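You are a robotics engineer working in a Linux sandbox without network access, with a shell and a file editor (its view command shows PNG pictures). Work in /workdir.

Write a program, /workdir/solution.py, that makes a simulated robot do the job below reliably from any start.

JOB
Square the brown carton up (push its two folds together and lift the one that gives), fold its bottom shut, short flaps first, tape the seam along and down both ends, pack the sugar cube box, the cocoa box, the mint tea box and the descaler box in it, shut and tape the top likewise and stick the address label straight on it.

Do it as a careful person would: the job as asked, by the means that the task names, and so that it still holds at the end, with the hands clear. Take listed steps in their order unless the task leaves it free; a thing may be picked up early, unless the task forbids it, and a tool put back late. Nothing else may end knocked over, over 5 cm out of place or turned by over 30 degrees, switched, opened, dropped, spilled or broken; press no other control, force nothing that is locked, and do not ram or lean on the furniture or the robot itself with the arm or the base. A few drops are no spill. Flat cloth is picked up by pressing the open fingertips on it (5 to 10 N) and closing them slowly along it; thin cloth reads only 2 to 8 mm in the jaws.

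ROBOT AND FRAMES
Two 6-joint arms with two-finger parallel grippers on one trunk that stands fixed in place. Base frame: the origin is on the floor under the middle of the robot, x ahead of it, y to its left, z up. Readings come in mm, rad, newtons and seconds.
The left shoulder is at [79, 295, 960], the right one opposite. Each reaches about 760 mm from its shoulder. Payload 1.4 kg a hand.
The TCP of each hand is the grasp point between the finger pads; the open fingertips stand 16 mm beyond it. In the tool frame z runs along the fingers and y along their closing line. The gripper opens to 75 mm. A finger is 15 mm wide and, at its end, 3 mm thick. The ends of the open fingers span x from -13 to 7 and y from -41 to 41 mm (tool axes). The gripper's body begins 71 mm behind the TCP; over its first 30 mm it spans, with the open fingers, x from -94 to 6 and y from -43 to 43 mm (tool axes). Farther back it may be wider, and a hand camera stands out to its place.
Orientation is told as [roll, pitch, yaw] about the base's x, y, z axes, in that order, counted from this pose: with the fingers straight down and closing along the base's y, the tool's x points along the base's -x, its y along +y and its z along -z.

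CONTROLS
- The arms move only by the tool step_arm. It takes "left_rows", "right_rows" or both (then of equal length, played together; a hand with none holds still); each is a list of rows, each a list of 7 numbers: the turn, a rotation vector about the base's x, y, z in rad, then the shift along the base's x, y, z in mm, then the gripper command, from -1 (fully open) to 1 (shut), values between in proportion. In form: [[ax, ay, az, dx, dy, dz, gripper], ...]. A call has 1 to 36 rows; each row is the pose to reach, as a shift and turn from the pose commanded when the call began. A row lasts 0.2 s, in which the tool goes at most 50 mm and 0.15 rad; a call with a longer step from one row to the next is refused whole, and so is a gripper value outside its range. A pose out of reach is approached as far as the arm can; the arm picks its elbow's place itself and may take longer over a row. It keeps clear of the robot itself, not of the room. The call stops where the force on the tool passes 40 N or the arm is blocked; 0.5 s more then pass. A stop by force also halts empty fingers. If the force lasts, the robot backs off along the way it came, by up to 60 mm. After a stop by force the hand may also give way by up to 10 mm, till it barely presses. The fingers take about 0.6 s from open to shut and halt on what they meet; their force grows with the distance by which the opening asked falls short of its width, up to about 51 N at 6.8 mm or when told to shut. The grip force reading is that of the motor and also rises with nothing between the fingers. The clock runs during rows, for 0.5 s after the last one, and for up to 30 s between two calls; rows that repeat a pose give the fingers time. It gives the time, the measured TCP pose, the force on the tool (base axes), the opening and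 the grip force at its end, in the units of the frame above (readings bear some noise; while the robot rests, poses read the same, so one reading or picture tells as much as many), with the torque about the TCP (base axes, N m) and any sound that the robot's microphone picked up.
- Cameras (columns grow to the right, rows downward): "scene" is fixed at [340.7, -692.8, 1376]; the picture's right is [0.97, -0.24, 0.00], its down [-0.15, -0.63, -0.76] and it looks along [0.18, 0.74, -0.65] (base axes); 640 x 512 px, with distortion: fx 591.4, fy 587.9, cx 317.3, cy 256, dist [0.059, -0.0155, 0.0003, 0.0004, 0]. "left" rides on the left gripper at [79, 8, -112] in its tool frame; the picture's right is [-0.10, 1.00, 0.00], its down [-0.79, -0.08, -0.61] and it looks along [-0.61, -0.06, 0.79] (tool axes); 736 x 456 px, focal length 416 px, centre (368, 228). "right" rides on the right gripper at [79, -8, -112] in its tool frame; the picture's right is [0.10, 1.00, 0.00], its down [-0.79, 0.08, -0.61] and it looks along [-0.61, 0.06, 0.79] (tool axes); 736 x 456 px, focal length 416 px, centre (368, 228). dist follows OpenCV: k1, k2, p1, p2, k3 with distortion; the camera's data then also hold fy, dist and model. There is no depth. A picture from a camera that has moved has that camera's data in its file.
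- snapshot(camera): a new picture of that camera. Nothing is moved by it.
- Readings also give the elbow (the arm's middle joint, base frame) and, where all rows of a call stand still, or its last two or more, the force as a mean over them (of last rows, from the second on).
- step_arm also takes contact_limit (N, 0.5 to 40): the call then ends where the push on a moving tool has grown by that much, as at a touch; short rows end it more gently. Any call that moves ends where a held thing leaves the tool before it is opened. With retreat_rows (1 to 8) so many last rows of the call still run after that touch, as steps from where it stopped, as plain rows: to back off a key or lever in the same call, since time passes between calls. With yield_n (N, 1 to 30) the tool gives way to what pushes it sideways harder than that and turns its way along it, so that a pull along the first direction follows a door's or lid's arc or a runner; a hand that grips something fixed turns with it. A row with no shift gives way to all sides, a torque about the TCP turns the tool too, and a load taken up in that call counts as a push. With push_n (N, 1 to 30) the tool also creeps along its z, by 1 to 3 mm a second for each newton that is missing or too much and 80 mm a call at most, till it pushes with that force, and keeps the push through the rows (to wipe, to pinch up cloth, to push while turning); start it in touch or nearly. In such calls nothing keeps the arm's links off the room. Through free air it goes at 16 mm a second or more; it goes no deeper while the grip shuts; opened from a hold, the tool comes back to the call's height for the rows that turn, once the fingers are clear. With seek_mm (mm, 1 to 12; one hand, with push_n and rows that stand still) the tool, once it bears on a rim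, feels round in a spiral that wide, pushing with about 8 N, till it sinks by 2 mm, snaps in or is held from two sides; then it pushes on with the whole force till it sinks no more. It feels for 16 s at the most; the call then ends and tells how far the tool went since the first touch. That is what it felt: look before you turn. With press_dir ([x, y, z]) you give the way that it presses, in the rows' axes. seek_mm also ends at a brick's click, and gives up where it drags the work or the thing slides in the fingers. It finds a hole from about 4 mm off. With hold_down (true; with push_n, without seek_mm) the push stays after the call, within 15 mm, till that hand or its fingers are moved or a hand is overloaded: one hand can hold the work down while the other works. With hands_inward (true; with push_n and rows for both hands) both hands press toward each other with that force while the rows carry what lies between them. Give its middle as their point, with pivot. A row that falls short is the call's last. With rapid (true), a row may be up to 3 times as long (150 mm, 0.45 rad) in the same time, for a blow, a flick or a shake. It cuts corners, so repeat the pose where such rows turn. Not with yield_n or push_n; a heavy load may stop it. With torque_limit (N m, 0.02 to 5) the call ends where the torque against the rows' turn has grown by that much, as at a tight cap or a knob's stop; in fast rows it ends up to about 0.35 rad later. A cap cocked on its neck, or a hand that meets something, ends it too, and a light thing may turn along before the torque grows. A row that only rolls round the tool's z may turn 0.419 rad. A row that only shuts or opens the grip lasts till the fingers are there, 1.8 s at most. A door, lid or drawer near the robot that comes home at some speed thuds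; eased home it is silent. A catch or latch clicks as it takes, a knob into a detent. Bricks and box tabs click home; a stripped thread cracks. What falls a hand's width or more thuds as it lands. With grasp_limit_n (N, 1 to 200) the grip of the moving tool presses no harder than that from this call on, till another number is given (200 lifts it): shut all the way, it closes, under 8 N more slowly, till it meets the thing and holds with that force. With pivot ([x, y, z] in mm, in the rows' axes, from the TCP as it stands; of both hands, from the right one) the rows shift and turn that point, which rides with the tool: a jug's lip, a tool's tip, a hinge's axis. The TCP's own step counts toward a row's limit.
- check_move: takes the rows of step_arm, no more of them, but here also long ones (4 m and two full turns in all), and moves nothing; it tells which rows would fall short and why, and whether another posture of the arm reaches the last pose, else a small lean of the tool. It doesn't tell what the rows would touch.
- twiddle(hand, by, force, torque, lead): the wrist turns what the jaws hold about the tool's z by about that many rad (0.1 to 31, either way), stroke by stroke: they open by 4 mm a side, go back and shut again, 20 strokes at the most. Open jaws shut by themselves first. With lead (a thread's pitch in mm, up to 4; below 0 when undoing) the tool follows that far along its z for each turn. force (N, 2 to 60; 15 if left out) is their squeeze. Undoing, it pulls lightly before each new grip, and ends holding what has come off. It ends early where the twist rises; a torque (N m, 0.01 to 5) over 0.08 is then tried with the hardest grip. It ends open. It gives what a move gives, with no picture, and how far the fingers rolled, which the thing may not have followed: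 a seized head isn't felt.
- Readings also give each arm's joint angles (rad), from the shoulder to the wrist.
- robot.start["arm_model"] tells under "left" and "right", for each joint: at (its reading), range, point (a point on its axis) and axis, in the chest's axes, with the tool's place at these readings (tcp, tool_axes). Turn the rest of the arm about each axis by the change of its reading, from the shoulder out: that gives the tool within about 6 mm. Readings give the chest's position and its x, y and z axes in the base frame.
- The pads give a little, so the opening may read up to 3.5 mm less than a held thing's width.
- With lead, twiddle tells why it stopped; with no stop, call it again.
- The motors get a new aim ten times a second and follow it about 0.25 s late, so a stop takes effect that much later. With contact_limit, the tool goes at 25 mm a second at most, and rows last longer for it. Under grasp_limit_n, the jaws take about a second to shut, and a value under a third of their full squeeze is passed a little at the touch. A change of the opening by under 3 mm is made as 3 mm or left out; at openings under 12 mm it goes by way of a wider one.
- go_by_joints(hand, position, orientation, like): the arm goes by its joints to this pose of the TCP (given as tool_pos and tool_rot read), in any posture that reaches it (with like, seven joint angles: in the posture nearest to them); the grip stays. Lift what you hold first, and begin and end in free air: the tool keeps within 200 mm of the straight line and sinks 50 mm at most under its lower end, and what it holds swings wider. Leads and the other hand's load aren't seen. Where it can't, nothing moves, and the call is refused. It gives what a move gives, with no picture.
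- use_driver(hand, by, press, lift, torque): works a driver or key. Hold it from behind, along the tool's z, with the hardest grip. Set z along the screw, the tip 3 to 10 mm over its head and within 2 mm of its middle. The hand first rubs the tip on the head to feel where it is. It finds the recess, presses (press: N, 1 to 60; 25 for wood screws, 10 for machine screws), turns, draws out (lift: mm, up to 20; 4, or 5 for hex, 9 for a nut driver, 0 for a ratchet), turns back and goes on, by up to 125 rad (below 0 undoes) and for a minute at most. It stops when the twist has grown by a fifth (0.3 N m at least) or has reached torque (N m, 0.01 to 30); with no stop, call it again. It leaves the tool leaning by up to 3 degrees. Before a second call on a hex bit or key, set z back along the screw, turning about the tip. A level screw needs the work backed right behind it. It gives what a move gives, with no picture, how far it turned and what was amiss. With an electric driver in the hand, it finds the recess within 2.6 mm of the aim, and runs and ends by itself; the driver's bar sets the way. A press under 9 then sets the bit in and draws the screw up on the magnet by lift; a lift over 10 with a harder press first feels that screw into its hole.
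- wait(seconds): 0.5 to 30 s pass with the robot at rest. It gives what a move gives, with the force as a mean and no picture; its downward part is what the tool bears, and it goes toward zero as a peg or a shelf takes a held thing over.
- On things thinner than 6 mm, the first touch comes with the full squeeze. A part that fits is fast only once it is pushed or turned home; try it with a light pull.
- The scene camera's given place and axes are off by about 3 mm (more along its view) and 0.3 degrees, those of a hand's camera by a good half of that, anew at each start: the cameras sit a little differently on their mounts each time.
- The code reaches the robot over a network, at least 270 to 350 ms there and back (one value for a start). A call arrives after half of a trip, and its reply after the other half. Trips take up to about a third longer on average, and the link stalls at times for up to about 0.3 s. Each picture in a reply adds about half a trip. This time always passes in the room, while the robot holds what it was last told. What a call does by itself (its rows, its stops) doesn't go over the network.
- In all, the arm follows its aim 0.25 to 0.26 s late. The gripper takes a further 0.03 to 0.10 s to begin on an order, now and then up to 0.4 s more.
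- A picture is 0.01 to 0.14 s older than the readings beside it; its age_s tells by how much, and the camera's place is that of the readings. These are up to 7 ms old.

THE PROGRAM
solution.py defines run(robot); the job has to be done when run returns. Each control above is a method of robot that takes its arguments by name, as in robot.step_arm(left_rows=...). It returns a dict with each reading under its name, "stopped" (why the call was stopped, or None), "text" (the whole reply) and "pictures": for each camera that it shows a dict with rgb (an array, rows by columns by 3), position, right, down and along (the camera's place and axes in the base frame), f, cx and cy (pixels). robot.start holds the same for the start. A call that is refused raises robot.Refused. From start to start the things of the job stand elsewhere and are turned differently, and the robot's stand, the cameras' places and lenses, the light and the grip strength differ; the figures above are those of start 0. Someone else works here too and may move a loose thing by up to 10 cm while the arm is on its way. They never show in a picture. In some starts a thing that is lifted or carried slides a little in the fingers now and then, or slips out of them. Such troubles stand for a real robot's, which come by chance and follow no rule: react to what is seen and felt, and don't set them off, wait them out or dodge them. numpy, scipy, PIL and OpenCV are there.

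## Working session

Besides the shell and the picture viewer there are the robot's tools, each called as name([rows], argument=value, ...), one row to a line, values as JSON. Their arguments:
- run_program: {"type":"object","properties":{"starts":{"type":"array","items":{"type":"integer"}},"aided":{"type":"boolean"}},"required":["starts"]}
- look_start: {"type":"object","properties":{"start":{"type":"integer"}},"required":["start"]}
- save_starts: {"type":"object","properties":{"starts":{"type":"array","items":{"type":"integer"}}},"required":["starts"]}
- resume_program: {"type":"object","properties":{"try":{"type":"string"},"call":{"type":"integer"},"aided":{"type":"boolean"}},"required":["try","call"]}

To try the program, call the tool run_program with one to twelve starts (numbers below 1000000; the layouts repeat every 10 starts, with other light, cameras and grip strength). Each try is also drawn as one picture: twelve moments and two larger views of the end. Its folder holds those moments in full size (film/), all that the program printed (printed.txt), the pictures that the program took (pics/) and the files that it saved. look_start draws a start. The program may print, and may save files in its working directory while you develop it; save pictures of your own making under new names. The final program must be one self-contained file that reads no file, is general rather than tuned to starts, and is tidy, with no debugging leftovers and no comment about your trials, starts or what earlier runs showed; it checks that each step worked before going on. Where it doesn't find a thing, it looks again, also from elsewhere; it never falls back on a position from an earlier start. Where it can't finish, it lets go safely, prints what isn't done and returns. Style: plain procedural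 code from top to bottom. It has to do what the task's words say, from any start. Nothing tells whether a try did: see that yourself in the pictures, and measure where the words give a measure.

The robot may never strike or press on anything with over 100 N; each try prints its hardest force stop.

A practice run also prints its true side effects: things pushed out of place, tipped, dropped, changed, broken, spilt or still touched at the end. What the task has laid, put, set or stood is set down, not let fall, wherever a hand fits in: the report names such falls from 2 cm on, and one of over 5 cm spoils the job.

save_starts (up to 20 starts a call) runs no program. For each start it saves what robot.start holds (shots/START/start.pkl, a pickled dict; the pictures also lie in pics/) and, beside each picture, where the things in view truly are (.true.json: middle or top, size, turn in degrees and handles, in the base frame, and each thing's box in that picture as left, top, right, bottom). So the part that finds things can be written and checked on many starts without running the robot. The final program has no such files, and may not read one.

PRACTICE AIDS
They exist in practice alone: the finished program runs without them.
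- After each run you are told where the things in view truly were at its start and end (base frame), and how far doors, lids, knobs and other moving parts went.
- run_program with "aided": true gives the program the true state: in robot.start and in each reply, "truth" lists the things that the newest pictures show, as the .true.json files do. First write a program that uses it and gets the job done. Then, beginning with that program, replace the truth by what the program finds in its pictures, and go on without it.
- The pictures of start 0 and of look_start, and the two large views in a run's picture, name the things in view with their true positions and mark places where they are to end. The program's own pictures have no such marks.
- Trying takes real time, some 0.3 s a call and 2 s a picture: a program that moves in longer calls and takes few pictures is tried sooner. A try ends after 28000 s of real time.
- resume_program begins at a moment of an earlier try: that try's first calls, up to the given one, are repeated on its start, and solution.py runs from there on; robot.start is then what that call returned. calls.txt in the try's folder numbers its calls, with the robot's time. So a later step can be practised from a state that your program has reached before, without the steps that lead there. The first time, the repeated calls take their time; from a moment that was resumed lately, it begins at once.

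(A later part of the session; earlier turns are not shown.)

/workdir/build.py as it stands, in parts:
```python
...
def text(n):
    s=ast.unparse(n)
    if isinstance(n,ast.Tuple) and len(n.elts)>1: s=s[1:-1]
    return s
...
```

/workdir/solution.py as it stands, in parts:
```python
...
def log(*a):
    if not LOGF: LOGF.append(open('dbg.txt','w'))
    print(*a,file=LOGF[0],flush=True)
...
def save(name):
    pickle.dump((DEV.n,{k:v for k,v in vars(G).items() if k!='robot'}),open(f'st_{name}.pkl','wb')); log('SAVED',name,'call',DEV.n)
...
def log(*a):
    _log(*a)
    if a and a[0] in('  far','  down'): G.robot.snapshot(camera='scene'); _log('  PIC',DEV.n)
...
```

resume_program(try="199_start143", call=125)

```text
start 143: the program ran to its end; ended at 453 s after 46 calls; force stops 1, the hardest at 40 N; side effects: none; picture: runs/200_start143/film.png
truly, at the start (base frame, mm): brown carton middle [481.0, -40.0, 752.0], turned -99.0 degrees; sugar cube box middle [356.0, 161.0, 768.0], turned -14.0 degrees; brown carton inside top [437.0, -33.0, 828.0], turned -99.0 degrees; cocoa box middle [366.0, 269.0, 770.0], turned -18.0 degrees; mint tea box middle [470.0, 143.0, 770.0], turned -1.0 degrees; descaler box middle [480.0, 221.0, 765.0], turned 7.0 degrees; address label middle [599.0, 174.0, 825.0], turned -95.0 degrees; brown carton front bottom flap middle [393.0, -27.0, 752.0], turned to 0.0 degrees (shut 90.0, open 0.0); brown carton left bottom flap middle [401.0, 3.0, 758.0], turned to 0.0 degrees (shut 90.0, open 0.0); brown carton back bottom flap middle [370.0, -175.0, 761.0], turned to 0.0 degrees (shut 90.0, open 0.0); brown carton right bottom flap middle [370.0, -205.0, 754.0], turned to -0.0 degrees (shut 90.0, open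 0.0); brown carton left wall middle [485.0, -10.0, 758.0], turned to 2.0 degrees (shut 90.0, open 0.0); brown carton back wall middle [458.0, -188.0, 761.0], turned to 178.0 degrees (shut 90.0, open 0.0); teal t-shirt middle [438.0, 492.0, 799.0], its own corners (two of the hem, then the upper outer ends) [[445.0, 400.0, 758.0], [420.0, 503.0, 757.0], [561.0, 412.0, 767.0], [378.0, 425.0, 756.0]], the middle of its top edge [469.0, 601.0, 759.0], 12% lying open; brown carton right wall middle [454.0, -218.0, 754.0], turned to 2.0 degrees (shut 90.0, open 0.0); label feeder middle [625.0, 171.0, 787.0], turned -95.0 degrees
truly, at the end (base frame, mm): brown carton middle [301.0, -19.0, 876.0], turned -89.0 degrees; sugar cube box middle [356.0, 161.0, 768.0], turned -14.0 degrees; brown carton inside top [377.0, -18.0, 921.0], turned -89.0 degrees; cocoa box middle [366.0, 269.0, 770.0], turned -18.0 degrees; mint tea box middle [470.0, 143.0, 770.0], turned -1.0 degrees; descaler box middle [480.0, 221.0, 765.0], turned 7.0 degrees; address label middle [599.0, 174.0, 825.0], turned -95.0 degrees; teal t-shirt middle [438.0, 492.0, 799.0], its own corners (two of the hem, then the upper outer ends) [[445.0, 400.0, 758.0], [420.0, 503.0, 757.0], [561.0, 412.0, 767.0], [378.0, 425.0, 756.0]], the middle of its top edge [469.0, 601.0, 759.0], 12% lying open; kit crate middle [460.0, 501.0, 792.0], turned 0.0 degrees; red tape gun middle [479.0, -420.0, 779.0], turned 5.0 degrees; brown carton right bottom flap middle [378.0, -126.0, 961.0], turned to 0.4 degrees (shut 90.0, open 0.0); brown carton right wall middle [379.0, -126.0, 876.0], turned to 89.0 degrees (shut 90.0, open 0.0)
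truly, parts that move: brown carton front bottom flap turns from 90 (shut) to 0 (open) degrees: 0 at the start, -0.1 to 1.5 on the way, 0 at the end; brown carton left bottom flap turns from 90 (shut) to 0 (open) degrees: 0 at the start, 0 to 0.1 on the way, 0.1 at the end; brown carton back bottom flap turns from 90 (shut) to 0 (open) degrees: 0 at the start, 0 to 6.1 on the way, 0.9 at the end; brown carton right bottom flap turns from 90 (shut) to 0 (open) degrees: -0 at the start, -0 to 0.5 on the way, 0.4 at the end; brown carton left wall turns from 90 (shut) to 0 (open) degrees: 2 at the start, 2 to 135 on the way, 89 at the end; brown carton back wall turns from 90 (shut) to 0 (open) degrees: 178 at the start, 45 to 178 on the way, 91 at the end; brown carton right wall turns from 90 (shut) to 0 (open) degrees: 2 at the start, 2 to 135 on the way, 89 at the end; brown carton back top flap turns from 90 (shut) to 0 (open) degrees: 0 at the start, -1.3 to 0 on the way, -1.2 at the end
```

```bash
cd /workdir && python3 build.py && python3 lint.py; cp final.py solution.py; cp final.py final_v4.py; diff final_v3.py solution.py | wc -l; grep -c "DEV\|log(" solution.py; python3 -c "import solution"
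```

```text
3047 lines; too long: []
unused top []
undefined []
G stored only set()
42
1
```

run_program(starts=[1030,1031,1032,1033,1034,1035,1036,1037,1038,1039])

```text
start 1030: the program ran to its end; ended at 1637 s after 634 calls; force stops 0; side effects: none; picture: runs/201_start1030/film.png
truly, at the start (base frame, mm): brown carton middle [504.0, -58.0, 752.0], turned -106.0 degrees; sugar cube box middle [401.0, 209.0, 768.0], turned -18.0 degrees; brown carton inside top [461.0, -46.0, 828.0], turned -106.0 degrees; cocoa box middle [410.0, 299.0, 770.0], turned -9.0 degrees; mint tea box middle [548.0, 166.0, 770.0], turned -7.0 degrees; descaler box middle [545.0, 283.0, 765.0], turned -19.0 degrees; address label middle [659.0, 215.0, 825.0], turned -108.0 degrees; brown carton front bottom flap middle [418.0, -33.0, 752.0], turned to 0.0 degrees (shut 90.0, open 0.0); brown carton left bottom flap middle [431.0, -6.0, 758.0], turned to 0.0 degrees (shut 90.0, open 0.0); brown carton back bottom flap middle [376.0, -177.0, 761.0], turned to 0.0 degrees (shut 90.0, open 0.0); brown carton right bottom flap middle [372.0, -207.0, 754.0], turned to -0.0 degrees (shut 90.0, open 0.0); brown carton left wall middle [512.0, -29.0, 758.0], turned to 2.0 degrees (shut 90.0, open 0.0); brown carton back wall middle [462.0, -202.0, 761.0], turned to 178.0 degrees (shut 90.0, open 0.0); brown carton right wall middle [453.0, -231.0, 754.0], turned to 2.0 degrees (shut 90.0, open 0.0); brown carton left top flap middle [594.0, -53.0, 758.0], turned to 0.0 degrees (shut 90.0, open 0.0); brown carton front top flap middle [589.0, -83.0, 752.0], turned to 0.0 degrees (shut 90.0, open 0.0)
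truly, at the end (base frame, mm): brown carton middle [554.0, -38.0, 802.0], turned -39.0 degrees; address label middle [483.0, -129.0, 855.0], turned -130.0 degrees; teal t-shirt middle [488.0, 542.0, 799.0], its own corners (two of the hem, then the upper outer ends) [[495.0, 450.0, 758.0], [470.0, 553.0, 757.0], [612.0, 462.0, 767.0], [428.0, 475.0, 756.0]], the middle of its top edge [519.0, 651.0, 759.0], 12% lying open; kit crate middle [510.0, 551.0, 792.0], turned 0.0 degrees; red tape gun middle [506.0, -403.0, 779.0], turned -6.0 degrees
truly, parts that move: brown carton front bottom flap turns from 90 (shut) to 0 (open) degrees: 0 at the start, -1.1 to 90.5 on the way, 90 at the end; brown carton left bottom flap turns from 90 (shut) to 0 (open) degrees: 0 at the start, 0 to 162.4 on the way, 89.7 at the end; brown carton back bottom flap turns from 90 (shut) to 0 (open) degrees: 0 at the start, 0 to 90.6 on the way, 90 at the end; brown carton right bottom flap turns from 90 (shut) to 0 (open) degrees: -0 at the start, -0 to 164.5 on the way, 89.7 at the end; brown carton left wall turns from 90 (shut) to 0 (open) degrees: 2 at the start, 2 to 135 on the way, 89.2 at the end; brown carton back wall turns from 90 (shut) to 0 (open) degrees: 178 at the start, 45 to 178 on the way, 90.8 at the end; brown carton right wall turns from 90 (shut) to 0 (open) degrees: 2 at the start, 2 to 135 on the way, 89.2 at the end; brown carton left top flap turns from 90 (shut) to 0 (open) degrees: 0 at the start, -116.8 to 132.1 on the way, 89.8 at the end
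The carton is packed, taped and labelled.

start 1031: the program ran to its end; ended at 1823 s after 708 calls; force stops 0; side effects: none; picture: runs/201_start1031/film.png
truly, at the start (base frame, mm): sugar cube box middle [404.0, 217.0, 768.0], turned -25.0 degrees; brown carton inside top [485.0, 19.0, 828.0], turned -111.0 degrees; cocoa box middle [395.0, 318.0, 770.0], turned 11.0 degrees; mint tea box middle [541.0, 225.0, 770.0], turned 28.0 degrees; descaler box middle [549.0, 333.0, 765.0], turned -4.0 degrees; address label middle [646.0, 283.0, 825.0], turned -89.0 degrees; brown carton back bottom flap middle [390.0, -106.0, 761.0], turned to 0.0 degrees (shut 90.0, open 0.0); brown carton right bottom flap middle [383.0, -135.0, 754.0], turned to -0.0 degrees (shut 90.0, open 0.0); brown carton front bottom flap middle [443.0, 35.0, 752.0], turned to 0.0 degrees (shut 90.0, open 0.0); brown carton left bottom flap middle [458.0, 61.0, 758.0], turned to 0.0 degrees (shut 90.0, open 0.0); brown carton back wall middle [473.0, -137.0, 761.0], turned to 178.0 degrees (shut 90.0, open 0.0); brown carton right wall middle [463.0, -165.0, 754.0], turned to 2.0 degrees (shut 90.0, open 0.0); brown carton left wall middle [537.0, 31.0, 758.0], turned to 2.0 degrees (shut 90.0, open 0.0); brown carton back top flap middle [556.0, -169.0, 761.0], turned to 0.0 degrees (shut 90.0, open 0.0); brown carton right top flap middle [542.0, -195.0, 754.0], turned to -0.0 degrees (shut 90.0, open 0.0); brown carton front top flap middle [610.0, -28.0, 752.0], turned to 0.0 degrees (shut 90.0, open 0.0)
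truly, at the end (base frame, mm): brown carton middle [569.0, -56.0, 802.0], turned -40.0 degrees; address label middle [502.0, -139.0, 855.0], turned -130.0 degrees; teal t-shirt middle [487.0, 593.0, 799.0], its own corners (two of the hem, then the upper outer ends) [[495.0, 500.0, 758.0], [469.0, 603.0, 757.0], [611.0, 512.0, 767.0], [428.0, 525.0, 756.0]], the middle of its top edge [519.0, 701.0, 759.0], 12% lying open; red tape gun middle [496.0, -337.0, 779.0], turned -5.0 degrees; kit crate middle [510.0, 601.0, 792.0], turned 0.0 degrees
truly, parts that move: brown carton back bottom flap turns from 90 (shut) to 0 (open) degrees: 0 at the start, 0 to 90.6 on the way, 90 at the end; brown carton right bottom flap turns from 90 (shut) to 0 (open) degrees: -0 at the start, -0 to 162.8 on the way, 89.7 at the end; brown carton front bottom flap turns from 90 (shut) to 0 (open) degrees: 0 at the start, -0.7 to 90.6 on the way, 90 at the end; brown carton left bottom flap turns from 90 (shut) to 0 (open) degrees: 0 at the start, 0 to 164.7 on the way, 89.7 at the end; brown carton back wall turns from 90 (shut) to 0 (open) degrees: 178 at the start, 45 to 178 on the way, 90.8 at the end; brown carton right wall turns from 90 (shut) to 0 (open) degrees: 2 at the start, 2 to 135 on the way, 89.2 at the end; brown carton left wall turns from 90 (shut) to 0 (open) degrees: 2 at the start, 2 to 135 on the way, 89.2 at the end; brown carton back top flap turns from 90 (shut) to 0 (open) degrees: 0 at the start, -1.6 to 90.3 on the way, 90.1 at the end
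Could not pack the sugar cube box: a move was cut short (stopped in row 4 (left hand): the held thing left the tool; the commanded pose is now the measured one).
Could not pack the descaler box: the descaler box does not go down into the carton.
The carton is packed, taped and labelled.

start 1032: the program ran to its end; ended at 1755 s after 671 calls; force stops 0; side effects: none; picture: runs/201_start1032/film.png
truly, at the start (base frame, mm): brown carton middle [455.0, 44.0, 752.0], turned -90.0 degrees; sugar cube box middle [360.0, 244.0, 768.0], turned 0.0 degrees; brown carton inside top [410.0, 44.0, 828.0], turned -90.0 degrees; cocoa box middle [360.0, 344.0, 770.0], turned 0.0 degrees; mint tea box middle [485.0, 244.0, 770.0], turned 0.0 degrees; descaler box middle [485.0, 344.0, 765.0], turned 0.0 degrees; address label middle [614.0, 269.0, 825.0], turned -90.0 degrees; brown carton front bottom flap middle [366.0, 44.0, 752.0], turned to 0.0 degrees (shut 90.0, open 0.0); brown carton left bottom flap middle [370.0, 74.0, 758.0], turned to 0.0 degrees (shut 90.0, open 0.0); brown carton back bottom flap middle [366.0, -106.0, 761.0], turned to 0.0 degrees (shut 90.0, open 0.0); brown carton right bottom flap middle [370.0, -136.0, 754.0], turned to -0.0 degrees (shut 90.0, open 0.0); brown carton left wall middle [455.0, 74.0, 758.0], turned to 2.0 degrees (shut 90.0, open 0.0); brown carton back wall middle [455.0, -106.0, 761.0], turned to 178.0 degrees (shut 90.0, open 0.0); brown carton right wall middle [455.0, -136.0, 754.0], turned to 2.0 degrees (shut 90.0, open 0.0); brown carton left top flap middle [540.0, 74.0, 758.0], turned to 0.0 degrees (shut 90.0, open 0.0); brown carton front top flap middle [544.0, 44.0, 752.0], turned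 to 0.0 degrees (shut 90.0, open 0.0)
truly, at the end (base frame, mm): brown carton middle [571.0, -53.0, 802.0], turned -39.0 degrees; address label middle [500.0, -139.0, 856.0], turned -129.0 degrees; teal t-shirt middle [438.0, 592.0, 799.0], its own corners (two of the hem, then the upper outer ends) [[445.0, 500.0, 758.0], [420.0, 603.0, 757.0], [562.0, 512.0, 767.0], [378.0, 525.0, 756.0]], the middle of its top edge [469.0, 701.0, 759.0], 12% lying open; kit crate middle [460.0, 601.0, 792.0], turned 0.0 degrees
truly, parts that move: brown carton front bottom flap turns from 90 (shut) to 0 (open) degrees: 0 at the start, -1.1 to 90.6 on the way, 90 at the end; brown carton left bottom flap turns from 90 (shut) to 0 (open) degrees: 0 at the start, 0 to 164.7 on the way, 89.7 at the end; brown carton back bottom flap turns from 90 (shut) to 0 (open) degrees: 0 at the start, 0 to 90.6 on the way, 90 at the end; brown carton right bottom flap turns from 90 (shut) to 0 (open) degrees: -0 at the start, -0 to 164.5 on the way, 89.7 at the end; brown carton left wall turns from 90 (shut) to 0 (open) degrees: 2 at the start, 2 to 135 on the way, 89.2 at the end; brown carton back wall turns from 90 (shut) to 0 (open) degrees: 178 at the start, 45 to 178 on the way, 90.8 at the end; brown carton right wall turns from 90 (shut) to 0 (open) degrees: 2 at the start, 2 to 135 on the way, 89.2 at the end; brown carton left top flap turns from 90 (shut) to 0 (open) degrees: 0 at the start, -123.5 to 132.1 on the way, 89.8 at the end
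Could not tape the seam: the tape gun has slid in the fingers.
The carton is packed, taped and labelled.

start 1033: the program ran to its end; ended at 1718 s after 654 calls; force stops 0; side effects: none; picture: runs/201_start1033/film.png
truly, at the start (base frame, mm): brown carton middle [481.0, -40.0, 752.0], turned -99.0 degrees; sugar cube box middle [356.0, 161.0, 768.0], turned -14.0 degrees; brown carton inside top [437.0, -33.0, 828.0], turned -99.0 degrees; cocoa box middle [366.0, 269.0, 770.0], turned -18.0 degrees; mint tea box middle [470.0, 143.0, 770.0], turned -1.0 degrees; descaler box middle [480.0, 221.0, 765.0], turned 7.0 degrees; address label middle [599.0, 174.0, 825.0], turned -95.0 degrees; brown carton front bottom flap middle [393.0, -27.0, 752.0], turned to 0.0 degrees (shut 90.0, open 0.0); brown carton left bottom flap middle [401.0, 3.0, 758.0], turned to 0.0 degrees (shut 90.0, open 0.0); brown carton back bottom flap middle [370.0, -175.0, 761.0], turned to 0.0 degrees (shut 90.0, open 0.0); brown carton right bottom flap middle [370.0, -205.0, 754.0], turned to -0.0 degrees (shut 90.0, open 0.0); brown carton left wall middle [485.0, -10.0, 758.0], turned to 2.0 degrees (shut 90.0, open 0.0); brown carton back wall middle [458.0, -188.0, 761.0], turned to 178.0 degrees (shut 90.0, open 0.0); teal t-shirt middle [438.0, 492.0, 799.0], its own corners (two of the hem, then the upper outer ends) [[445.0, 400.0, 758.0], [420.0, 503.0, 757.0], [561.0, 412.0, 767.0], [378.0, 425.0, 756.0]], the middle of its top edge [469.0, 601.0, 759.0], 12% lying open; brown carton right wall middle [454.0, -218.0, 754.0], turned to 2.0 degrees (shut 90.0, open 0.0); kit crate middle [460.0, 501.0, 792.0], turned 0.0 degrees
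truly, at the end (base frame, mm): brown carton middle [531.0, -37.0, 802.0], turned -43.0 degrees; address label middle [459.0, -118.0, 856.0], turned -133.0 degrees; teal t-shirt middle [438.0, 492.0, 799.0], its own corners (two of the hem, then the upper outer ends) [[445.0, 400.0, 758.0], [420.0, 503.0, 757.0], [561.0, 412.0, 767.0], [378.0, 425.0, 756.0]], the middle of its top edge [469.0, 601.0, 759.0], 12% lying open; kit crate middle [460.0, 501.0, 792.0], turned 0.0 degrees
truly, parts that move: brown carton front bottom flap turns from 90 (shut) to 0 (open) degrees: 0 at the start, -2.6 to 90.4 on the way, 90 at the end; brown carton left bottom flap turns from 90 (shut) to 0 (open) degrees: 0 at the start, 0 to 163.2 on the way, 89.7 at the end; brown carton back bottom flap turns from 90 (shut) to 0 (open) degrees: 0 at the start, -2.7 to 90.6 on the way, 90 at the end; brown carton right bottom flap turns from 90 (shut) to 0 (open) degrees: -0 at the start, -0 to 165.7 on the way, 89.7 at the end; brown carton left wall turns from 90 (shut) to 0 (open) degrees: 2 at the start, 2 to 135 on the way, 89.3 at the end; brown carton back wall turns from 90 (shut) to 0 (open) degrees: 178 at the start, 45 to 178 on the way, 90.7 at the end; brown carton right wall turns from 90 (shut) to 0 (open) degrees: 2 at the start, 2 to 135 on the way, 89.3 at the end; brown carton left top flap turns from 90 (shut) to 0 (open) degrees: 0 at the start, -114.2 to 132.1 on the way, 89.8 at the end
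The carton is packed, taped and labelled.

start 1034: the program ran to its end; ended at 1686 s after 650 calls; force stops 0; side effects: none; picture: runs/201_start1034/film.png
truly, at the start (base frame, mm): brown carton middle [405.0, -56.0, 752.0], turned -90.0 degrees; sugar cube box middle [310.0, 144.0, 768.0], turned 0.0 degrees; brown carton inside top [360.0, -56.0, 828.0], turned -90.0 degrees; cocoa box middle [310.0, 244.0, 770.0], turned 0.0 degrees; mint tea box middle [435.0, 144.0, 770.0], turned 0.0 degrees; descaler box middle [435.0, 244.0, 765.0], turned 0.0 degrees; address label middle [564.0, 169.0, 825.0], turned -90.0 degrees; brown carton left bottom flap middle [320.0, -26.0, 758.0], turned to 0.0 degrees (shut 90.0, open 0.0); brown carton front bottom flap middle [316.0, -56.0, 752.0], turned to 0.0 degrees (shut 90.0, open 0.0); brown carton back bottom flap middle [316.0, -206.0, 761.0], turned to 0.0 degrees (shut 90.0, open 0.0); brown carton left wall middle [405.0, -26.0, 758.0], turned to 2.0 degrees (shut 90.0, open 0.0); brown carton right bottom flap middle [320.0, -236.0, 754.0], turned to -0.0 degrees (shut 90.0, open 0.0); brown carton back wall middle [405.0, -206.0, 761.0], turned to 178.0 degrees (shut 90.0, open 0.0); brown carton right wall middle [405.0, -236.0, 754.0], turned to 2.0 degrees (shut 90.0, open 0.0); brown carton left top flap middle [490.0, -26.0, 758.0], turned to 0.0 degrees (shut 90.0, open 0.0); brown carton front top flap middle [494.0, -56.0, 752.0], turned to 0.0 degrees (shut 90.0, open 0.0)
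truly, at the end (base frame, mm): brown carton middle [539.0, -52.0, 802.0], turned -42.0 degrees; address label middle [465.0, -135.0, 855.0], turned -132.0 degrees; teal t-shirt middle [387.0, 493.0, 799.0], its own corners (two of the hem, then the upper outer ends) [[395.0, 400.0, 758.0], [369.0, 503.0, 757.0], [511.0, 412.0, 767.0], [328.0, 425.0, 756.0]], the middle of its top edge [419.0, 601.0, 759.0], 12% lying open; kit crate middle [410.0, 501.0, 792.0], turned 0.0 degrees; red tape gun middle [427.0, -432.0, 779.0], turned 0.0 degrees; brown carton back wall middle [437.0, -167.0, 802.0], turned to 90.9 degrees (shut 90.0, open 0.0); brown carton back top flap middle [463.0, -139.0, 853.0], turned to 90.0 degrees (shut 90.0, open 0.0)
truly, parts that move: brown carton left bottom flap turns from 90 (shut) to 0 (open) degrees: 0 at the start, 0 to 164.8 on the way, 89.7 at the end; brown carton front bottom flap turns from 90 (shut) to 0 (open) degrees: 0 at the start, -0.9 to 90.6 on the way, 90 at the end; brown carton back bottom flap turns from 90 (shut) to 0 (open) degrees: 0 at the start, 0 to 90.6 on the way, 90 at the end; brown carton left wall turns from 90 (shut) to 0 (open) degrees: 2 at the start, 2 to 135 on the way, 89.1 at the end; brown carton right bottom flap turns from 90 (shut) to 0 (open) degrees: -0 at the start, -0 to 163.1 on the way, 89.7 at the end; brown carton back wall turns from 90 (shut) to 0 (open) degrees: 178 at the start, 45 to 178 on the way, 90.9 at the end; brown carton right wall turns from 90 (shut) to 0 (open) degrees: 2 at the start, 2 to 135 on the way, 89.1 at the end; brown carton left top flap turns from 90 (shut) to 0 (open) degrees: 0 at the start, -116.3 to 132.1 on the way, 89.8 at the end
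Could not pack the descaler box: the descaler box is not where it was.
The carton is packed, taped and labelled.

start 1035: the program ran to its end; ended at 549 s after 196 calls; force stops 0; side effects: none; picture: runs/201_start1035/film.png
truly, at the start (base frame, mm): brown carton middle [508.0, -119.0, 752.0], turned -74.0 degrees; sugar cube box middle [424.0, 154.0, 768.0], turned 20.0 degrees; brown carton inside top [465.0, -131.0, 828.0], turned -74.0 degrees; cocoa box middle [412.0, 259.0, 770.0], turned -12.0 degrees; mint tea box middle [537.0, 157.0, 770.0], turned -15.0 degrees; descaler box middle [534.0, 264.0, 765.0], turned -2.0 degrees; address label middle [668.0, 182.0, 825.0], turned -69.0 degrees; teal t-shirt middle [487.0, 493.0, 799.0], its own corners (two of the hem, then the upper outer ends) [[495.0, 400.0, 758.0], [469.0, 503.0, 757.0], [611.0, 412.0, 767.0], [428.0, 425.0, 756.0]], the middle of its top edge [519.0, 601.0, 759.0], 12% lying open; brown carton left bottom flap middle [418.0, -113.0, 758.0], turned to 0.0 degrees (shut 90.0, open 0.0); brown carton front bottom flap middle [423.0, -143.0, 752.0], turned to 0.0 degrees (shut 90.0, open 0.0); kit crate middle [510.0, 501.0, 792.0], turned 0.0 degrees; brown carton left wall middle [500.0, -90.0, 758.0], turned to 2.0 degrees (shut 90.0, open 0.0); brown carton back bottom flap middle [465.0, -287.0, 761.0], turned to 0.0 degrees (shut 90.0, open 0.0); brown carton right bottom flap middle [477.0, -315.0, 754.0], turned to -0.0 degrees (shut 90.0, open 0.0); brown carton left top flap middle [582.0, -66.0, 758.0], turned to 0.0 degrees (shut 90.0, open 0.0); brown carton back wall middle [550.0, -263.0, 761.0], turned to 178.0 degrees (shut 90.0, open 0.0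)
truly, at the end (base frame, mm): brown carton middle [477.0, -97.0, 876.0], turned -10.0 degrees; sugar cube box middle [424.0, 154.0, 768.0], turned 20.0 degrees; cocoa box middle [412.0, 259.0, 770.0], turned -12.0 degrees; mint tea box middle [537.0, 157.0, 770.0], turned -15.0 degrees; address label middle [668.0, 182.0, 825.0], turned -69.0 degrees; teal t-shirt middle [487.0, 493.0, 799.0], its own corners (two of the hem, then the upper outer ends) [[495.0, 400.0, 758.0], [469.0, 503.0, 757.0], [611.0, 412.0, 767.0], [428.0, 425.0, 756.0]], the middle of its top edge [519.0, 601.0, 759.0], 12% lying open; kit crate middle [510.0, 501.0, 792.0], turned 0.0 degrees
truly, parts that move: brown carton left bottom flap turns from 90 (shut) to 0 (open) degrees: 0 at the start, 0 to 57.8 on the way, 31 at the end; brown carton front bottom flap turns from 90 (shut) to 0 (open) degrees: 0 at the start, -33.3 to 0.2 on the way, -15.9 at the end; brown carton left wall turns from 90 (shut) to 0 (open) degrees: 2 at the start, 2 to 135 on the way, 78 at the end; brown carton back bottom flap turns from 90 (shut) to 0 (open) degrees: 0 at the start, -4.7 to 0 on the way, -1.3 at the end; brown carton right bottom flap turns from 90 (shut) to 0 (open) degrees: -0 at the start, -0 to 16.9 on the way, 3.5 at the end; brown carton left top flap turns from 90 (shut) to 0 (open) degrees: 0 at the start, -0.9 to 6.8 on the way, 0.4 at the end; brown carton back wall turns from 90 (shut) to 0 (open) degrees: 178 at the start, 45 to 178 on the way, 102 at the end; brown carton right wall turns from 90 (shut) to 0 (open) degrees: 2 at the start, 2 to 135 on the way, 78 at the end
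Could not fold the short bottom flaps: a short flap has not gone down.
Could not fold the short bottom flaps: the carton is not to be seen.
Could not fold the short bottom flaps: the carton is not to be seen.
Could not fold the short bottom flaps: the carton is not to be seen.
Could not fold the short bottom flaps: the carton is not to be seen.
Not done: fold the short bottom flaps, fold the far long flap, fold the near long flap, turn the tape gun, tape the seam, lay the carton down, stand the carton up, splay the short top flaps, pack the sugar cube box, pack the cocoa box, pack the mint tea box, pack the descaler box, fold the short top flaps, fold the far long flap, fold the near long flap, turn the tape gun, tape the seam, put the tape gun back, peel the label off, stick the label on

start 1036: the program ran to its end; ended at 1699 s after 649 calls; force stops 0; side effects: none; picture: runs/201_start1036/film.png
truly, at the start (base frame, mm): brown carton middle [404.0, -16.0, 752.0], turned -71.0 degrees; sugar cube box middle [374.0, 192.0, 768.0], turned -26.0 degrees; brown carton inside top [362.0, -31.0, 828.0], turned -71.0 degrees; cocoa box middle [349.0, 291.0, 770.0], turned 20.0 degrees; mint tea box middle [482.0, 179.0, 770.0], turned -5.0 degrees; descaler box middle [480.0, 288.0, 765.0], turned -7.0 degrees; address label middle [618.0, 214.0, 825.0], turned -84.0 degrees; brown carton left bottom flap middle [314.0, -16.0, 758.0], turned to 0.0 degrees (shut 90.0, open 0.0); brown carton front bottom flap middle [320.0, -46.0, 752.0], turned to 0.0 degrees (shut 90.0, open 0.0); brown carton left wall middle [394.0, 12.0, 758.0], turned to 2.0 degrees (shut 90.0, open 0.0); brown carton back bottom flap middle [370.0, -187.0,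 761.0], turned to 0.0 degrees (shut 90.0, open 0.0); brown carton left top flap middle [474.0, 41.0, 758.0], turned to 0.0 degrees (shut 90.0, open 0.0); brown carton front top flap middle [488.0, 13.0, 752.0], turned to 0.0 degrees (shut 90.0, open 0.0); brown carton back wall middle [454.0, -157.0, 761.0], turned to 178.0 degrees (shut 90.0, open 0.0); brown carton right bottom flap middle [384.0, -214.0, 754.0], turned to -0.0 degrees (shut 90.0, open 0.0); teal t-shirt middle [438.0, 542.0, 799.0], its own corners (two of the hem, then the upper outer ends) [[445.0, 450.0, 758.0], [420.0, 553.0, 757.0], [562.0, 462.0, 767.0], [378.0, 475.0, 756.0]], the middle of its top edge [469.0, 651.0, 759.0], 12% lying open
truly, at the end (base frame, mm): brown carton middle [565.0, -57.0, 802.0], turned -39.0 degrees; address label middle [493.0, -144.0, 855.0], turned -129.0 degrees; teal t-shirt middle [438.0, 542.0, 799.0], its own corners (two of the hem, then the upper outer ends) [[445.0, 450.0, 758.0], [420.0, 553.0, 757.0], [562.0, 462.0, 767.0], [378.0, 475.0, 756.0]], the middle of its top edge [469.0, 651.0, 759.0], 12% lying open; kit crate middle [460.0, 551.0, 792.0], turned 0.0 degrees; red tape gun middle [470.0, -394.0, 779.0], turned 0.0 degrees
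truly, parts that move: brown carton left bottom flap turns from 90 (shut) to 0 (open) degrees: 0 at the start, 0 to 164.7 on the way, 89.7 at the end; brown carton front bottom flap turns from 90 (shut) to 0 (open) degrees: 0 at the start, -0.8 to 90.6 on the way, 90 at the end; brown carton left wall turns from 90 (shut) to 0 (open) degrees: 2 at the start, 2 to 135 on the way, 89.2 at the end; brown carton back bottom flap turns from 90 (shut) to 0 (open) degrees: 0 at the start, 0 to 90.6 on the way, 90 at the end; brown carton left top flap turns from 90 (shut) to 0 (open) degrees: 0 at the start, -122.3 to 132.1 on the way, 89.8 at the end; brown carton front top flap turns from 90 (shut) to 0 (open) degrees: 0 at the start, -0.2 to 90.3 on the way, 90.1 at the end; brown carton back wall turns from 90 (shut) to 0 (open) degrees: 178 at the start, 45 to 178 on the way, 90.8 at the end; brown carton right bottom flap turns from 90 (shut) to 0 (open) degrees: -0 at the start, -0 to 163.9 on the way, 89.7 at the end
The carton is packed, taped and labelled.

start 1037: the program ran to its end; ended at 1817 s after 691 calls; force stops 0; side effects: none; picture: runs/201_start1037/film.png
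truly, at the start (base frame, mm): brown carton middle [528.0, -33.0, 752.0], turned -98.0 degrees; sugar cube box middle [405.0, 127.0, 768.0], turned 2.0 degrees; brown carton inside top [484.0, -27.0, 828.0], turned -98.0 degrees; cocoa box middle [400.0, 220.0, 770.0], turned -14.0 degrees; mint tea box middle [521.0, 132.0, 770.0], turned -21.0 degrees; descaler box middle [527.0, 240.0, 765.0], turned 16.0 degrees; address label middle [688.0, 152.0, 825.0], turned -100.0 degrees; brown carton back bottom flap middle [419.0, -169.0, 761.0], turned to 0.0 degrees (shut 90.0, open 0.0); brown carton front bottom flap middle [440.0, -20.0, 752.0], turned to 0.0 degrees (shut 90.0, open 0.0); brown carton left bottom flap middle [448.0, 9.0, 758.0], turned to 0.0 degrees (shut 90.0, open 0.0); brown carton right bottom flap middle [418.0, -199.0, 754.0], turned to -0.0 degrees (shut 90.0, open 0.0); brown carton back wall middle [506.0, -181.0, 761.0], turned to 178.0 degrees (shut 90.0, open 0.0); brown carton left wall middle [532.0, -3.0, 758.0], turned to 2.0 degrees (shut 90.0, open 0.0); brown carton right wall middle [502.0, -211.0, 754.0], turned to 2.0 degrees (shut 90.0, open 0.0); brown carton back top flap middle [594.0, -194.0, 761.0], turned to 0.0 degrees (shut 90.0, open 0.0); brown carton front top flap middle [616.0, -46.0, 752.0], turned to 0.0 degrees (shut 90.0, open 0.0)
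truly, at the end (base frame, mm): brown carton middle [573.0, -16.0, 802.0], turned -39.0 degrees; address label middle [504.0, -103.0, 855.0], turned -129.0 degrees; teal t-shirt middle [488.0, 492.0, 799.0], its own corners (two of the hem, then the upper outer ends) [[495.0, 400.0, 758.0], [470.0, 503.0, 757.0], [611.0, 412.0, 767.0], [428.0, 425.0, 756.0]], the middle of its top edge [519.0, 601.0, 759.0], 12% lying open; kit crate middle [510.0, 501.0, 792.0], turned 0.0 degrees; red tape gun middle [525.0, -435.0, 779.0], turned 10.0 degrees
truly, parts that move: brown carton back bottom flap turns from 90 (shut) to 0 (open) degrees: 0 at the start, -1.5 to 90.5 on the way, 90 at the end; brown carton front bottom flap turns from 90 (shut) to 0 (open) degrees: 0 at the start, -2 to 90.6 on the way, 90 at the end; brown carton left bottom flap turns from 90 (shut) to 0 (open) degrees: 0 at the start, 0 to 163.7 on the way, 89.7 at the end; brown carton right bottom flap turns from 90 (shut) to 0 (open) degrees: -0 at the start, -0 to 162 on the way, 89.7 at the end; brown carton back wall turns from 90 (shut) to 0 (open) degrees: 178 at the start, 45 to 178 on the way, 90.8 at the end; brown carton left wall turns from 90 (shut) to 0 (open) degrees: 2 at the start, 2 to 135 on the way, 89.2 at the end; brown carton right wall turns from 90 (shut) to 0 (open) degrees: 2 at the start, 2 to 135 on the way, 89.2 at the end; brown carton back top flap turns from 90 (shut) to 0 (open) degrees: 0 at the start, -2.2 to 90.3 on the way, 89.9 at the end
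Could not pack the descaler box: a move was cut short (stopped in row 5 (left hand): the held thing left the tool; the commanded pose is now the measured one).
The carton is packed, taped and labelled.

start 1038: the program ran to its end; ended at 1738 s after 647 calls; force stops 0; side effects: none; picture: runs/201_start1038/film.png
truly, at the start (base frame, mm): brown carton middle [417.0, -5.0, 752.0], turned -76.0 degrees; sugar cube box middle [326.0, 263.0, 768.0], turned -11.0 degrees; brown carton inside top [374.0, -16.0, 828.0], turned -76.0 degrees; cocoa box middle [288.0, 351.0, 770.0], turned 13.0 degrees; mint tea box middle [460.0, 238.0, 770.0], turned 13.0 degrees; descaler box middle [415.0, 369.0, 765.0], turned -14.0 degrees; address label middle [554.0, 250.0, 825.0], turned -87.0 degrees; brown carton left bottom flap middle [327.0, 3.0, 758.0], turned to 0.0 degrees (shut 90.0, open 0.0); brown carton front bottom flap middle [331.0, -27.0, 752.0], turned to 0.0 degrees (shut 90.0, open 0.0); brown carton left wall middle [410.0, 24.0, 758.0], turned to 2.0 degrees (shut 90.0, open 0.0); brown carton back bottom flap middle [368.0, -172.0, 761.0], turned to 0.0 degrees (shut 90.0, open 0.0); brown carton right bottom flap middle [379.0, -200.0, 754.0], turned to -0.0 degrees (shut 90.0, open 0.0); brown carton back wall middle [454.0, -150.0, 761.0], turned to 178.0 degrees (shut 90.0, open 0.0); label feeder middle [580.0, 251.0, 787.0], turned -87.0 degrees; brown carton left top flap middle [492.0, 45.0, 758.0], turned to 0.0 degrees (shut 90.0, open 0.0); brown carton front top flap middle [503.0, 17.0, 752.0], turned to 0.0 degrees (shut 90.0, open 0.0)
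truly, at the end (base frame, mm): brown carton middle [550.0, -35.0, 802.0], turned -39.0 degrees; address label middle [477.0, -123.0, 856.0], turned -129.0 degrees; teal t-shirt middle [388.0, 592.0, 799.0], its own corners (two of the hem, then the upper outer ends) [[395.0, 500.0, 758.0], [370.0, 603.0, 757.0], [512.0, 512.0, 767.0], [328.0, 525.0, 756.0]], the middle of its top edge [419.0, 701.0, 759.0], 12% lying open; kit crate middle [410.0, 601.0, 792.0], turned 0.0 degrees
truly, parts that move: brown carton left bottom flap turns from 90 (shut) to 0 (open) degrees: 0 at the start, 0 to 162.8 on the way, 89.7 at the end; brown carton front bottom flap turns from 90 (shut) to 0 (open) degrees: 0 at the start, -0.7 to 90.5 on the way, 90 at the end; brown carton left wall turns from 90 (shut) to 0 (open) degrees: 2 at the start, 2 to 135 on the way, 89.2 at the end; brown carton back bottom flap turns from 90 (shut) to 0 (open) degrees: 0 at the start, 0 to 90.6 on the way, 90 at the end; brown carton right bottom flap turns from 90 (shut) to 0 (open) degrees: -0 at the start, -0 to 164.4 on the way, 89.7 at the end; brown carton back wall turns from 90 (shut) to 0 (open) degrees: 178 at the start, 45 to 178 on the way, 90.8 at the end; brown carton left top flap turns from 90 (shut) to 0 (open) degrees: 0 at the start, -119.8 to 132.1 on the way, 89.8 at the end; brown carton front top flap turns from 90 (shut) to 0 (open) degrees: 0 at the start, -0.5 to 90.3 on the way, 90.1 at the end
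The carton is packed, taped and labelled.

start 1039: the program ran to its end; ended at 1655 s after 634 calls; force stops 0; side effects: none; picture: runs/201_start1039/film.png
truly, at the start (base frame, mm): brown carton middle [457.0, -44.0, 752.0], turned -97.0 degrees; sugar cube box middle [348.0, 178.0, 768.0], turned -21.0 degrees; brown carton inside top [412.0, -38.0, 828.0], turned -97.0 degrees; cocoa box middle [351.0, 278.0, 770.0], turned 5.0 degrees; mint tea box middle [507.0, 197.0, 770.0], turned -14.0 degrees; descaler box middle [509.0, 302.0, 765.0], turned 36.0 degrees; address label middle [631.0, 236.0, 825.0], turned -85.0 degrees; brown carton left bottom flap middle [376.0, -3.0, 758.0], turned to 0.0 degrees (shut 90.0, open 0.0); brown carton front bottom flap middle [368.0, -32.0, 752.0], turned to 0.0 degrees (shut 90.0, open 0.0); brown carton back bottom flap middle [349.0, -181.0, 761.0], turned to 0.0 degrees (shut 90.0, open 0.0); brown carton left wall middle [460.0, -14.0, 758.0], turned to 2.0 degrees (shut 90.0, open 0.0); brown carton right bottom flap middle [349.0, -211.0, 754.0], turned to -0.0 degrees (shut 90.0, open 0.0); teal t-shirt middle [438.0, 542.0, 799.0], its own corners (two of the hem, then the upper outer ends) [[445.0, 450.0, 758.0], [420.0, 553.0, 757.0], [562.0, 462.0, 767.0], [378.0, 475.0, 756.0]], the middle of its top edge [469.0, 651.0, 759.0], 12% lying open; brown carton back wall middle [437.0, -192.0, 761.0], turned to 178.0 degrees (shut 90.0, open 0.0); kit crate middle [460.0, 551.0, 792.0], turned 0.0 degrees; brown carton right wall middle [433.0, -223.0, 754.0], turned to 2.0 degrees (shut 90.0, open 0.0)
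truly, at the end (base frame, mm): brown carton middle [549.0, -46.0, 802.0], turned -39.0 degrees; address label middle [480.0, -136.0, 855.0], turned -128.0 degrees; teal t-shirt middle [438.0, 542.0, 799.0], its own corners (two of the hem, then the upper outer ends) [[445.0, 450.0, 758.0], [420.0, 553.0, 757.0], [562.0, 462.0, 767.0], [378.0, 475.0, 756.0]], the middle of its top edge [469.0, 651.0, 759.0], 12% lying open; kit crate middle [460.0, 551.0, 792.0], turned 0.0 degrees; red tape gun middle [448.0, -396.0, 779.0], turned -3.0 degrees
truly, parts that move: brown carton left bottom flap turns from 90 (shut) to 0 (open) degrees: 0 at the start, 0 to 163.4 on the way, 89.7 at the end; brown carton front bottom flap turns from 90 (shut) to 0 (open) degrees: 0 at the start, -1.2 to 90.6 on the way, 90 at the end; brown carton back bottom flap turns from 90 (shut) to 0 (open) degrees: 0 at the start, 0 to 90.6 on the way, 90 at the end; brown carton left wall turns from 90 (shut) to 0 (open) degrees: 2 at the start, 2 to 135 on the way, 89.2 at the end; brown carton right bottom flap turns from 90 (shut) to 0 (open) degrees: -0 at the start, -0 to 165.5 on the way, 89.7 at the end; brown carton back wall turns from 90 (shut) to 0 (open) degrees: 178 at the start, 45 to 178 on the way, 90.8 at the end; brown carton right wall turns from 90 (shut) to 0 (open) degrees: 2 at the start, 2 to 135 on the way, 89.2 at the end; brown carton left top flap turns from 90 (shut) to 0 (open) degrees: 0 at the start, -115.9 to 132.1 on the way, 89.8 at the end
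The carton is packed, taped and labelled.
```

```bash
cd /workdir && grep -n "DEV\|log(" solution.py | cut -c1-160; python3 - <<'EOF'
from PIL import Image,ImageDraw
import glob
W=Image.new('RGB',(2000,800))
for i,s in enumerate(range(1030,1040)):
    f=sorted(glob.glob(f'runs/201_start{s}/film/*'))[-1]
    im=Image.open(f).convert('RGB').crop((120,0,520,400)); ImageDraw.Draw(im).text((5,5),str(s),fill='red'); W.paste(im,(i%5*400,i//5*400))
W.save('/tmp/ends201.png')
EOF
ls runs/201_start1035 runs/201_start1035/pics | head -120; sed -n '120,200p' runs/201_start1035/calls.txt | cut -c1-200
```

```text
1048:    profile = cv2.remap(np.log(balanced(p, 0.8).sum(2) + 0.6), at[..., 0], at[..., 1], cv2.INTER_LINEAR)
runs/201_start1035:
calls.txt
film
film.png
pics
printed.txt
solution.py

runs/201_start1035/pics:
000_left.json
000_left.png
000_right.json
000_right.png
000_scene.json
000_scene.png
001_scene.json
001_scene.png
005_scene.json
005_scene.png
006_right.json
006_right.png
010_right.json
010_right.png
012_right.json
012_right.png
015_right.json
015_right.png
018_right.json
018_right.png
020_right.json
020_right.png
023_right.json
023_right.png
025_right.json
025_right.png
028_right.json
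028_right.png
030_right.json
030_right.png
033_right.json
033_right.png
035_right.json
035_right.png
038_right.json
038_right.png
041_left.json
041_left.png
045_left.json
045_left.png
048_left.json
048_left.png
050_left.json
050_left.png
053_left.json
053_left.png
055_left.json
055_left.png
058_left.json
058_left.png
060_left.json
060_left.png
063_left.json
063_left.png
065_left.json
065_left.png
068_left.json
068_left.png
070_left.json
070_left.png
073_left.json
073_left.png
076_scene.json
076_scene.png
077_scene.json
077_scene.png
078_scene.json
078_scene.png
082_scene.json
082_scene.png
095_scene.json
095_scene.png
099_scene.json
099_scene.png
127_scene.json
127_scene.png
131_scene.json
131_scene.png
146_scene.json
146_scene.png
149_scene.json
149_scene.png
160_scene.json
160_scene.png
163_scene.json
163_scene.png
176_scene.json
176_scene.png
179_scene.json
179_scene.png
198_scene.json
198_scene.png
199_scene.json
199_scene.png
201_left.json
201_left.png
204_right.json
204_right.png
206_scene.json
206_scene.png
207_scene.json
207_scene.png
209_left.json
209_left.png
212_right.json
212_right.png
214_scene.json
214_scene.png
215_scene.json
215_scene.png
217_left.json
120 320.2 s step_arm
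121 321.4 s step_arm
122 322.7 s step_arm
123 324.0 s step_arm
124 327.2 s step_arm
125 332.3 s step_arm
126 335.2 s step_arm
127 340.5 s step_arm
128 345.8 s step_arm
129 346.1 s snapshot
130 353.9 s step_arm
131 359.5 s step_arm
132 359.8 s snapshot
133 361.1 s step_arm
134 362.3 s step_arm
135 363.7 s step_arm
136 365.9 s step_arm
137 374.1 s step_arm
138 376.3 s step_arm
139 379.0 s step_arm
140 380.7 s step_arm
141 382.8 s step_arm
142 388.1 s step_arm
143 393.4 s step_arm
144 393.7 s snapshot
145 399.1 s step_arm
146 404.4 s step_arm
147 404.8 s snapshot
148 406.4 s step_arm
149 407.6 s step_arm
150 408.8 s step_arm
151 411.8 s step_arm
152 417.2 s step_arm
153 423.5 s step_arm
154 425.7 s step_arm
155 426.7 s step_arm
156 427.8 s step_arm
157 428.8 s step_arm
158 429.8 s step_arm
159 430.8 s step_arm
160 431.9 s step_arm
161 432.9 s step_arm
162 433.9 s step_arm
163 439.3 s step_arm
164 448.9 s step_arm
165 449.2 s snapshot
166 450.8 s snapshot
167 455.9 s step_arm
168 456.4 s snapshot
169 462.5 s step_arm
170 467.0 s step_arm
171 467.3 s snapshot
172 474.2 s step_arm
173 474.5 s snapshot
174 476.1 s snapshot
175 481.4 s step_arm
176 481.7 s snapshot
177 487.9 s step_arm
178 492.4 s step_arm
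179 492.8 s snapshot
180 499.6 s step_arm
181 499.8 s snapshot
182 501.4 s snapshot
183 506.5 s step_arm
184 506.8 s snapshot
185 513.0 s step_arm
186 517.5 s step_arm
187 517.8 s snapshot
188 524.5 s step_arm
189 524.9 s snapshot
190 526.3 s snapshot
191 531.4 s step_arm
192 531.7 s snapshot
193 537.7 s step_arm
194 542.2 s step_arm
195 542.6 s snapshot
196 549.0 s step_arm
```

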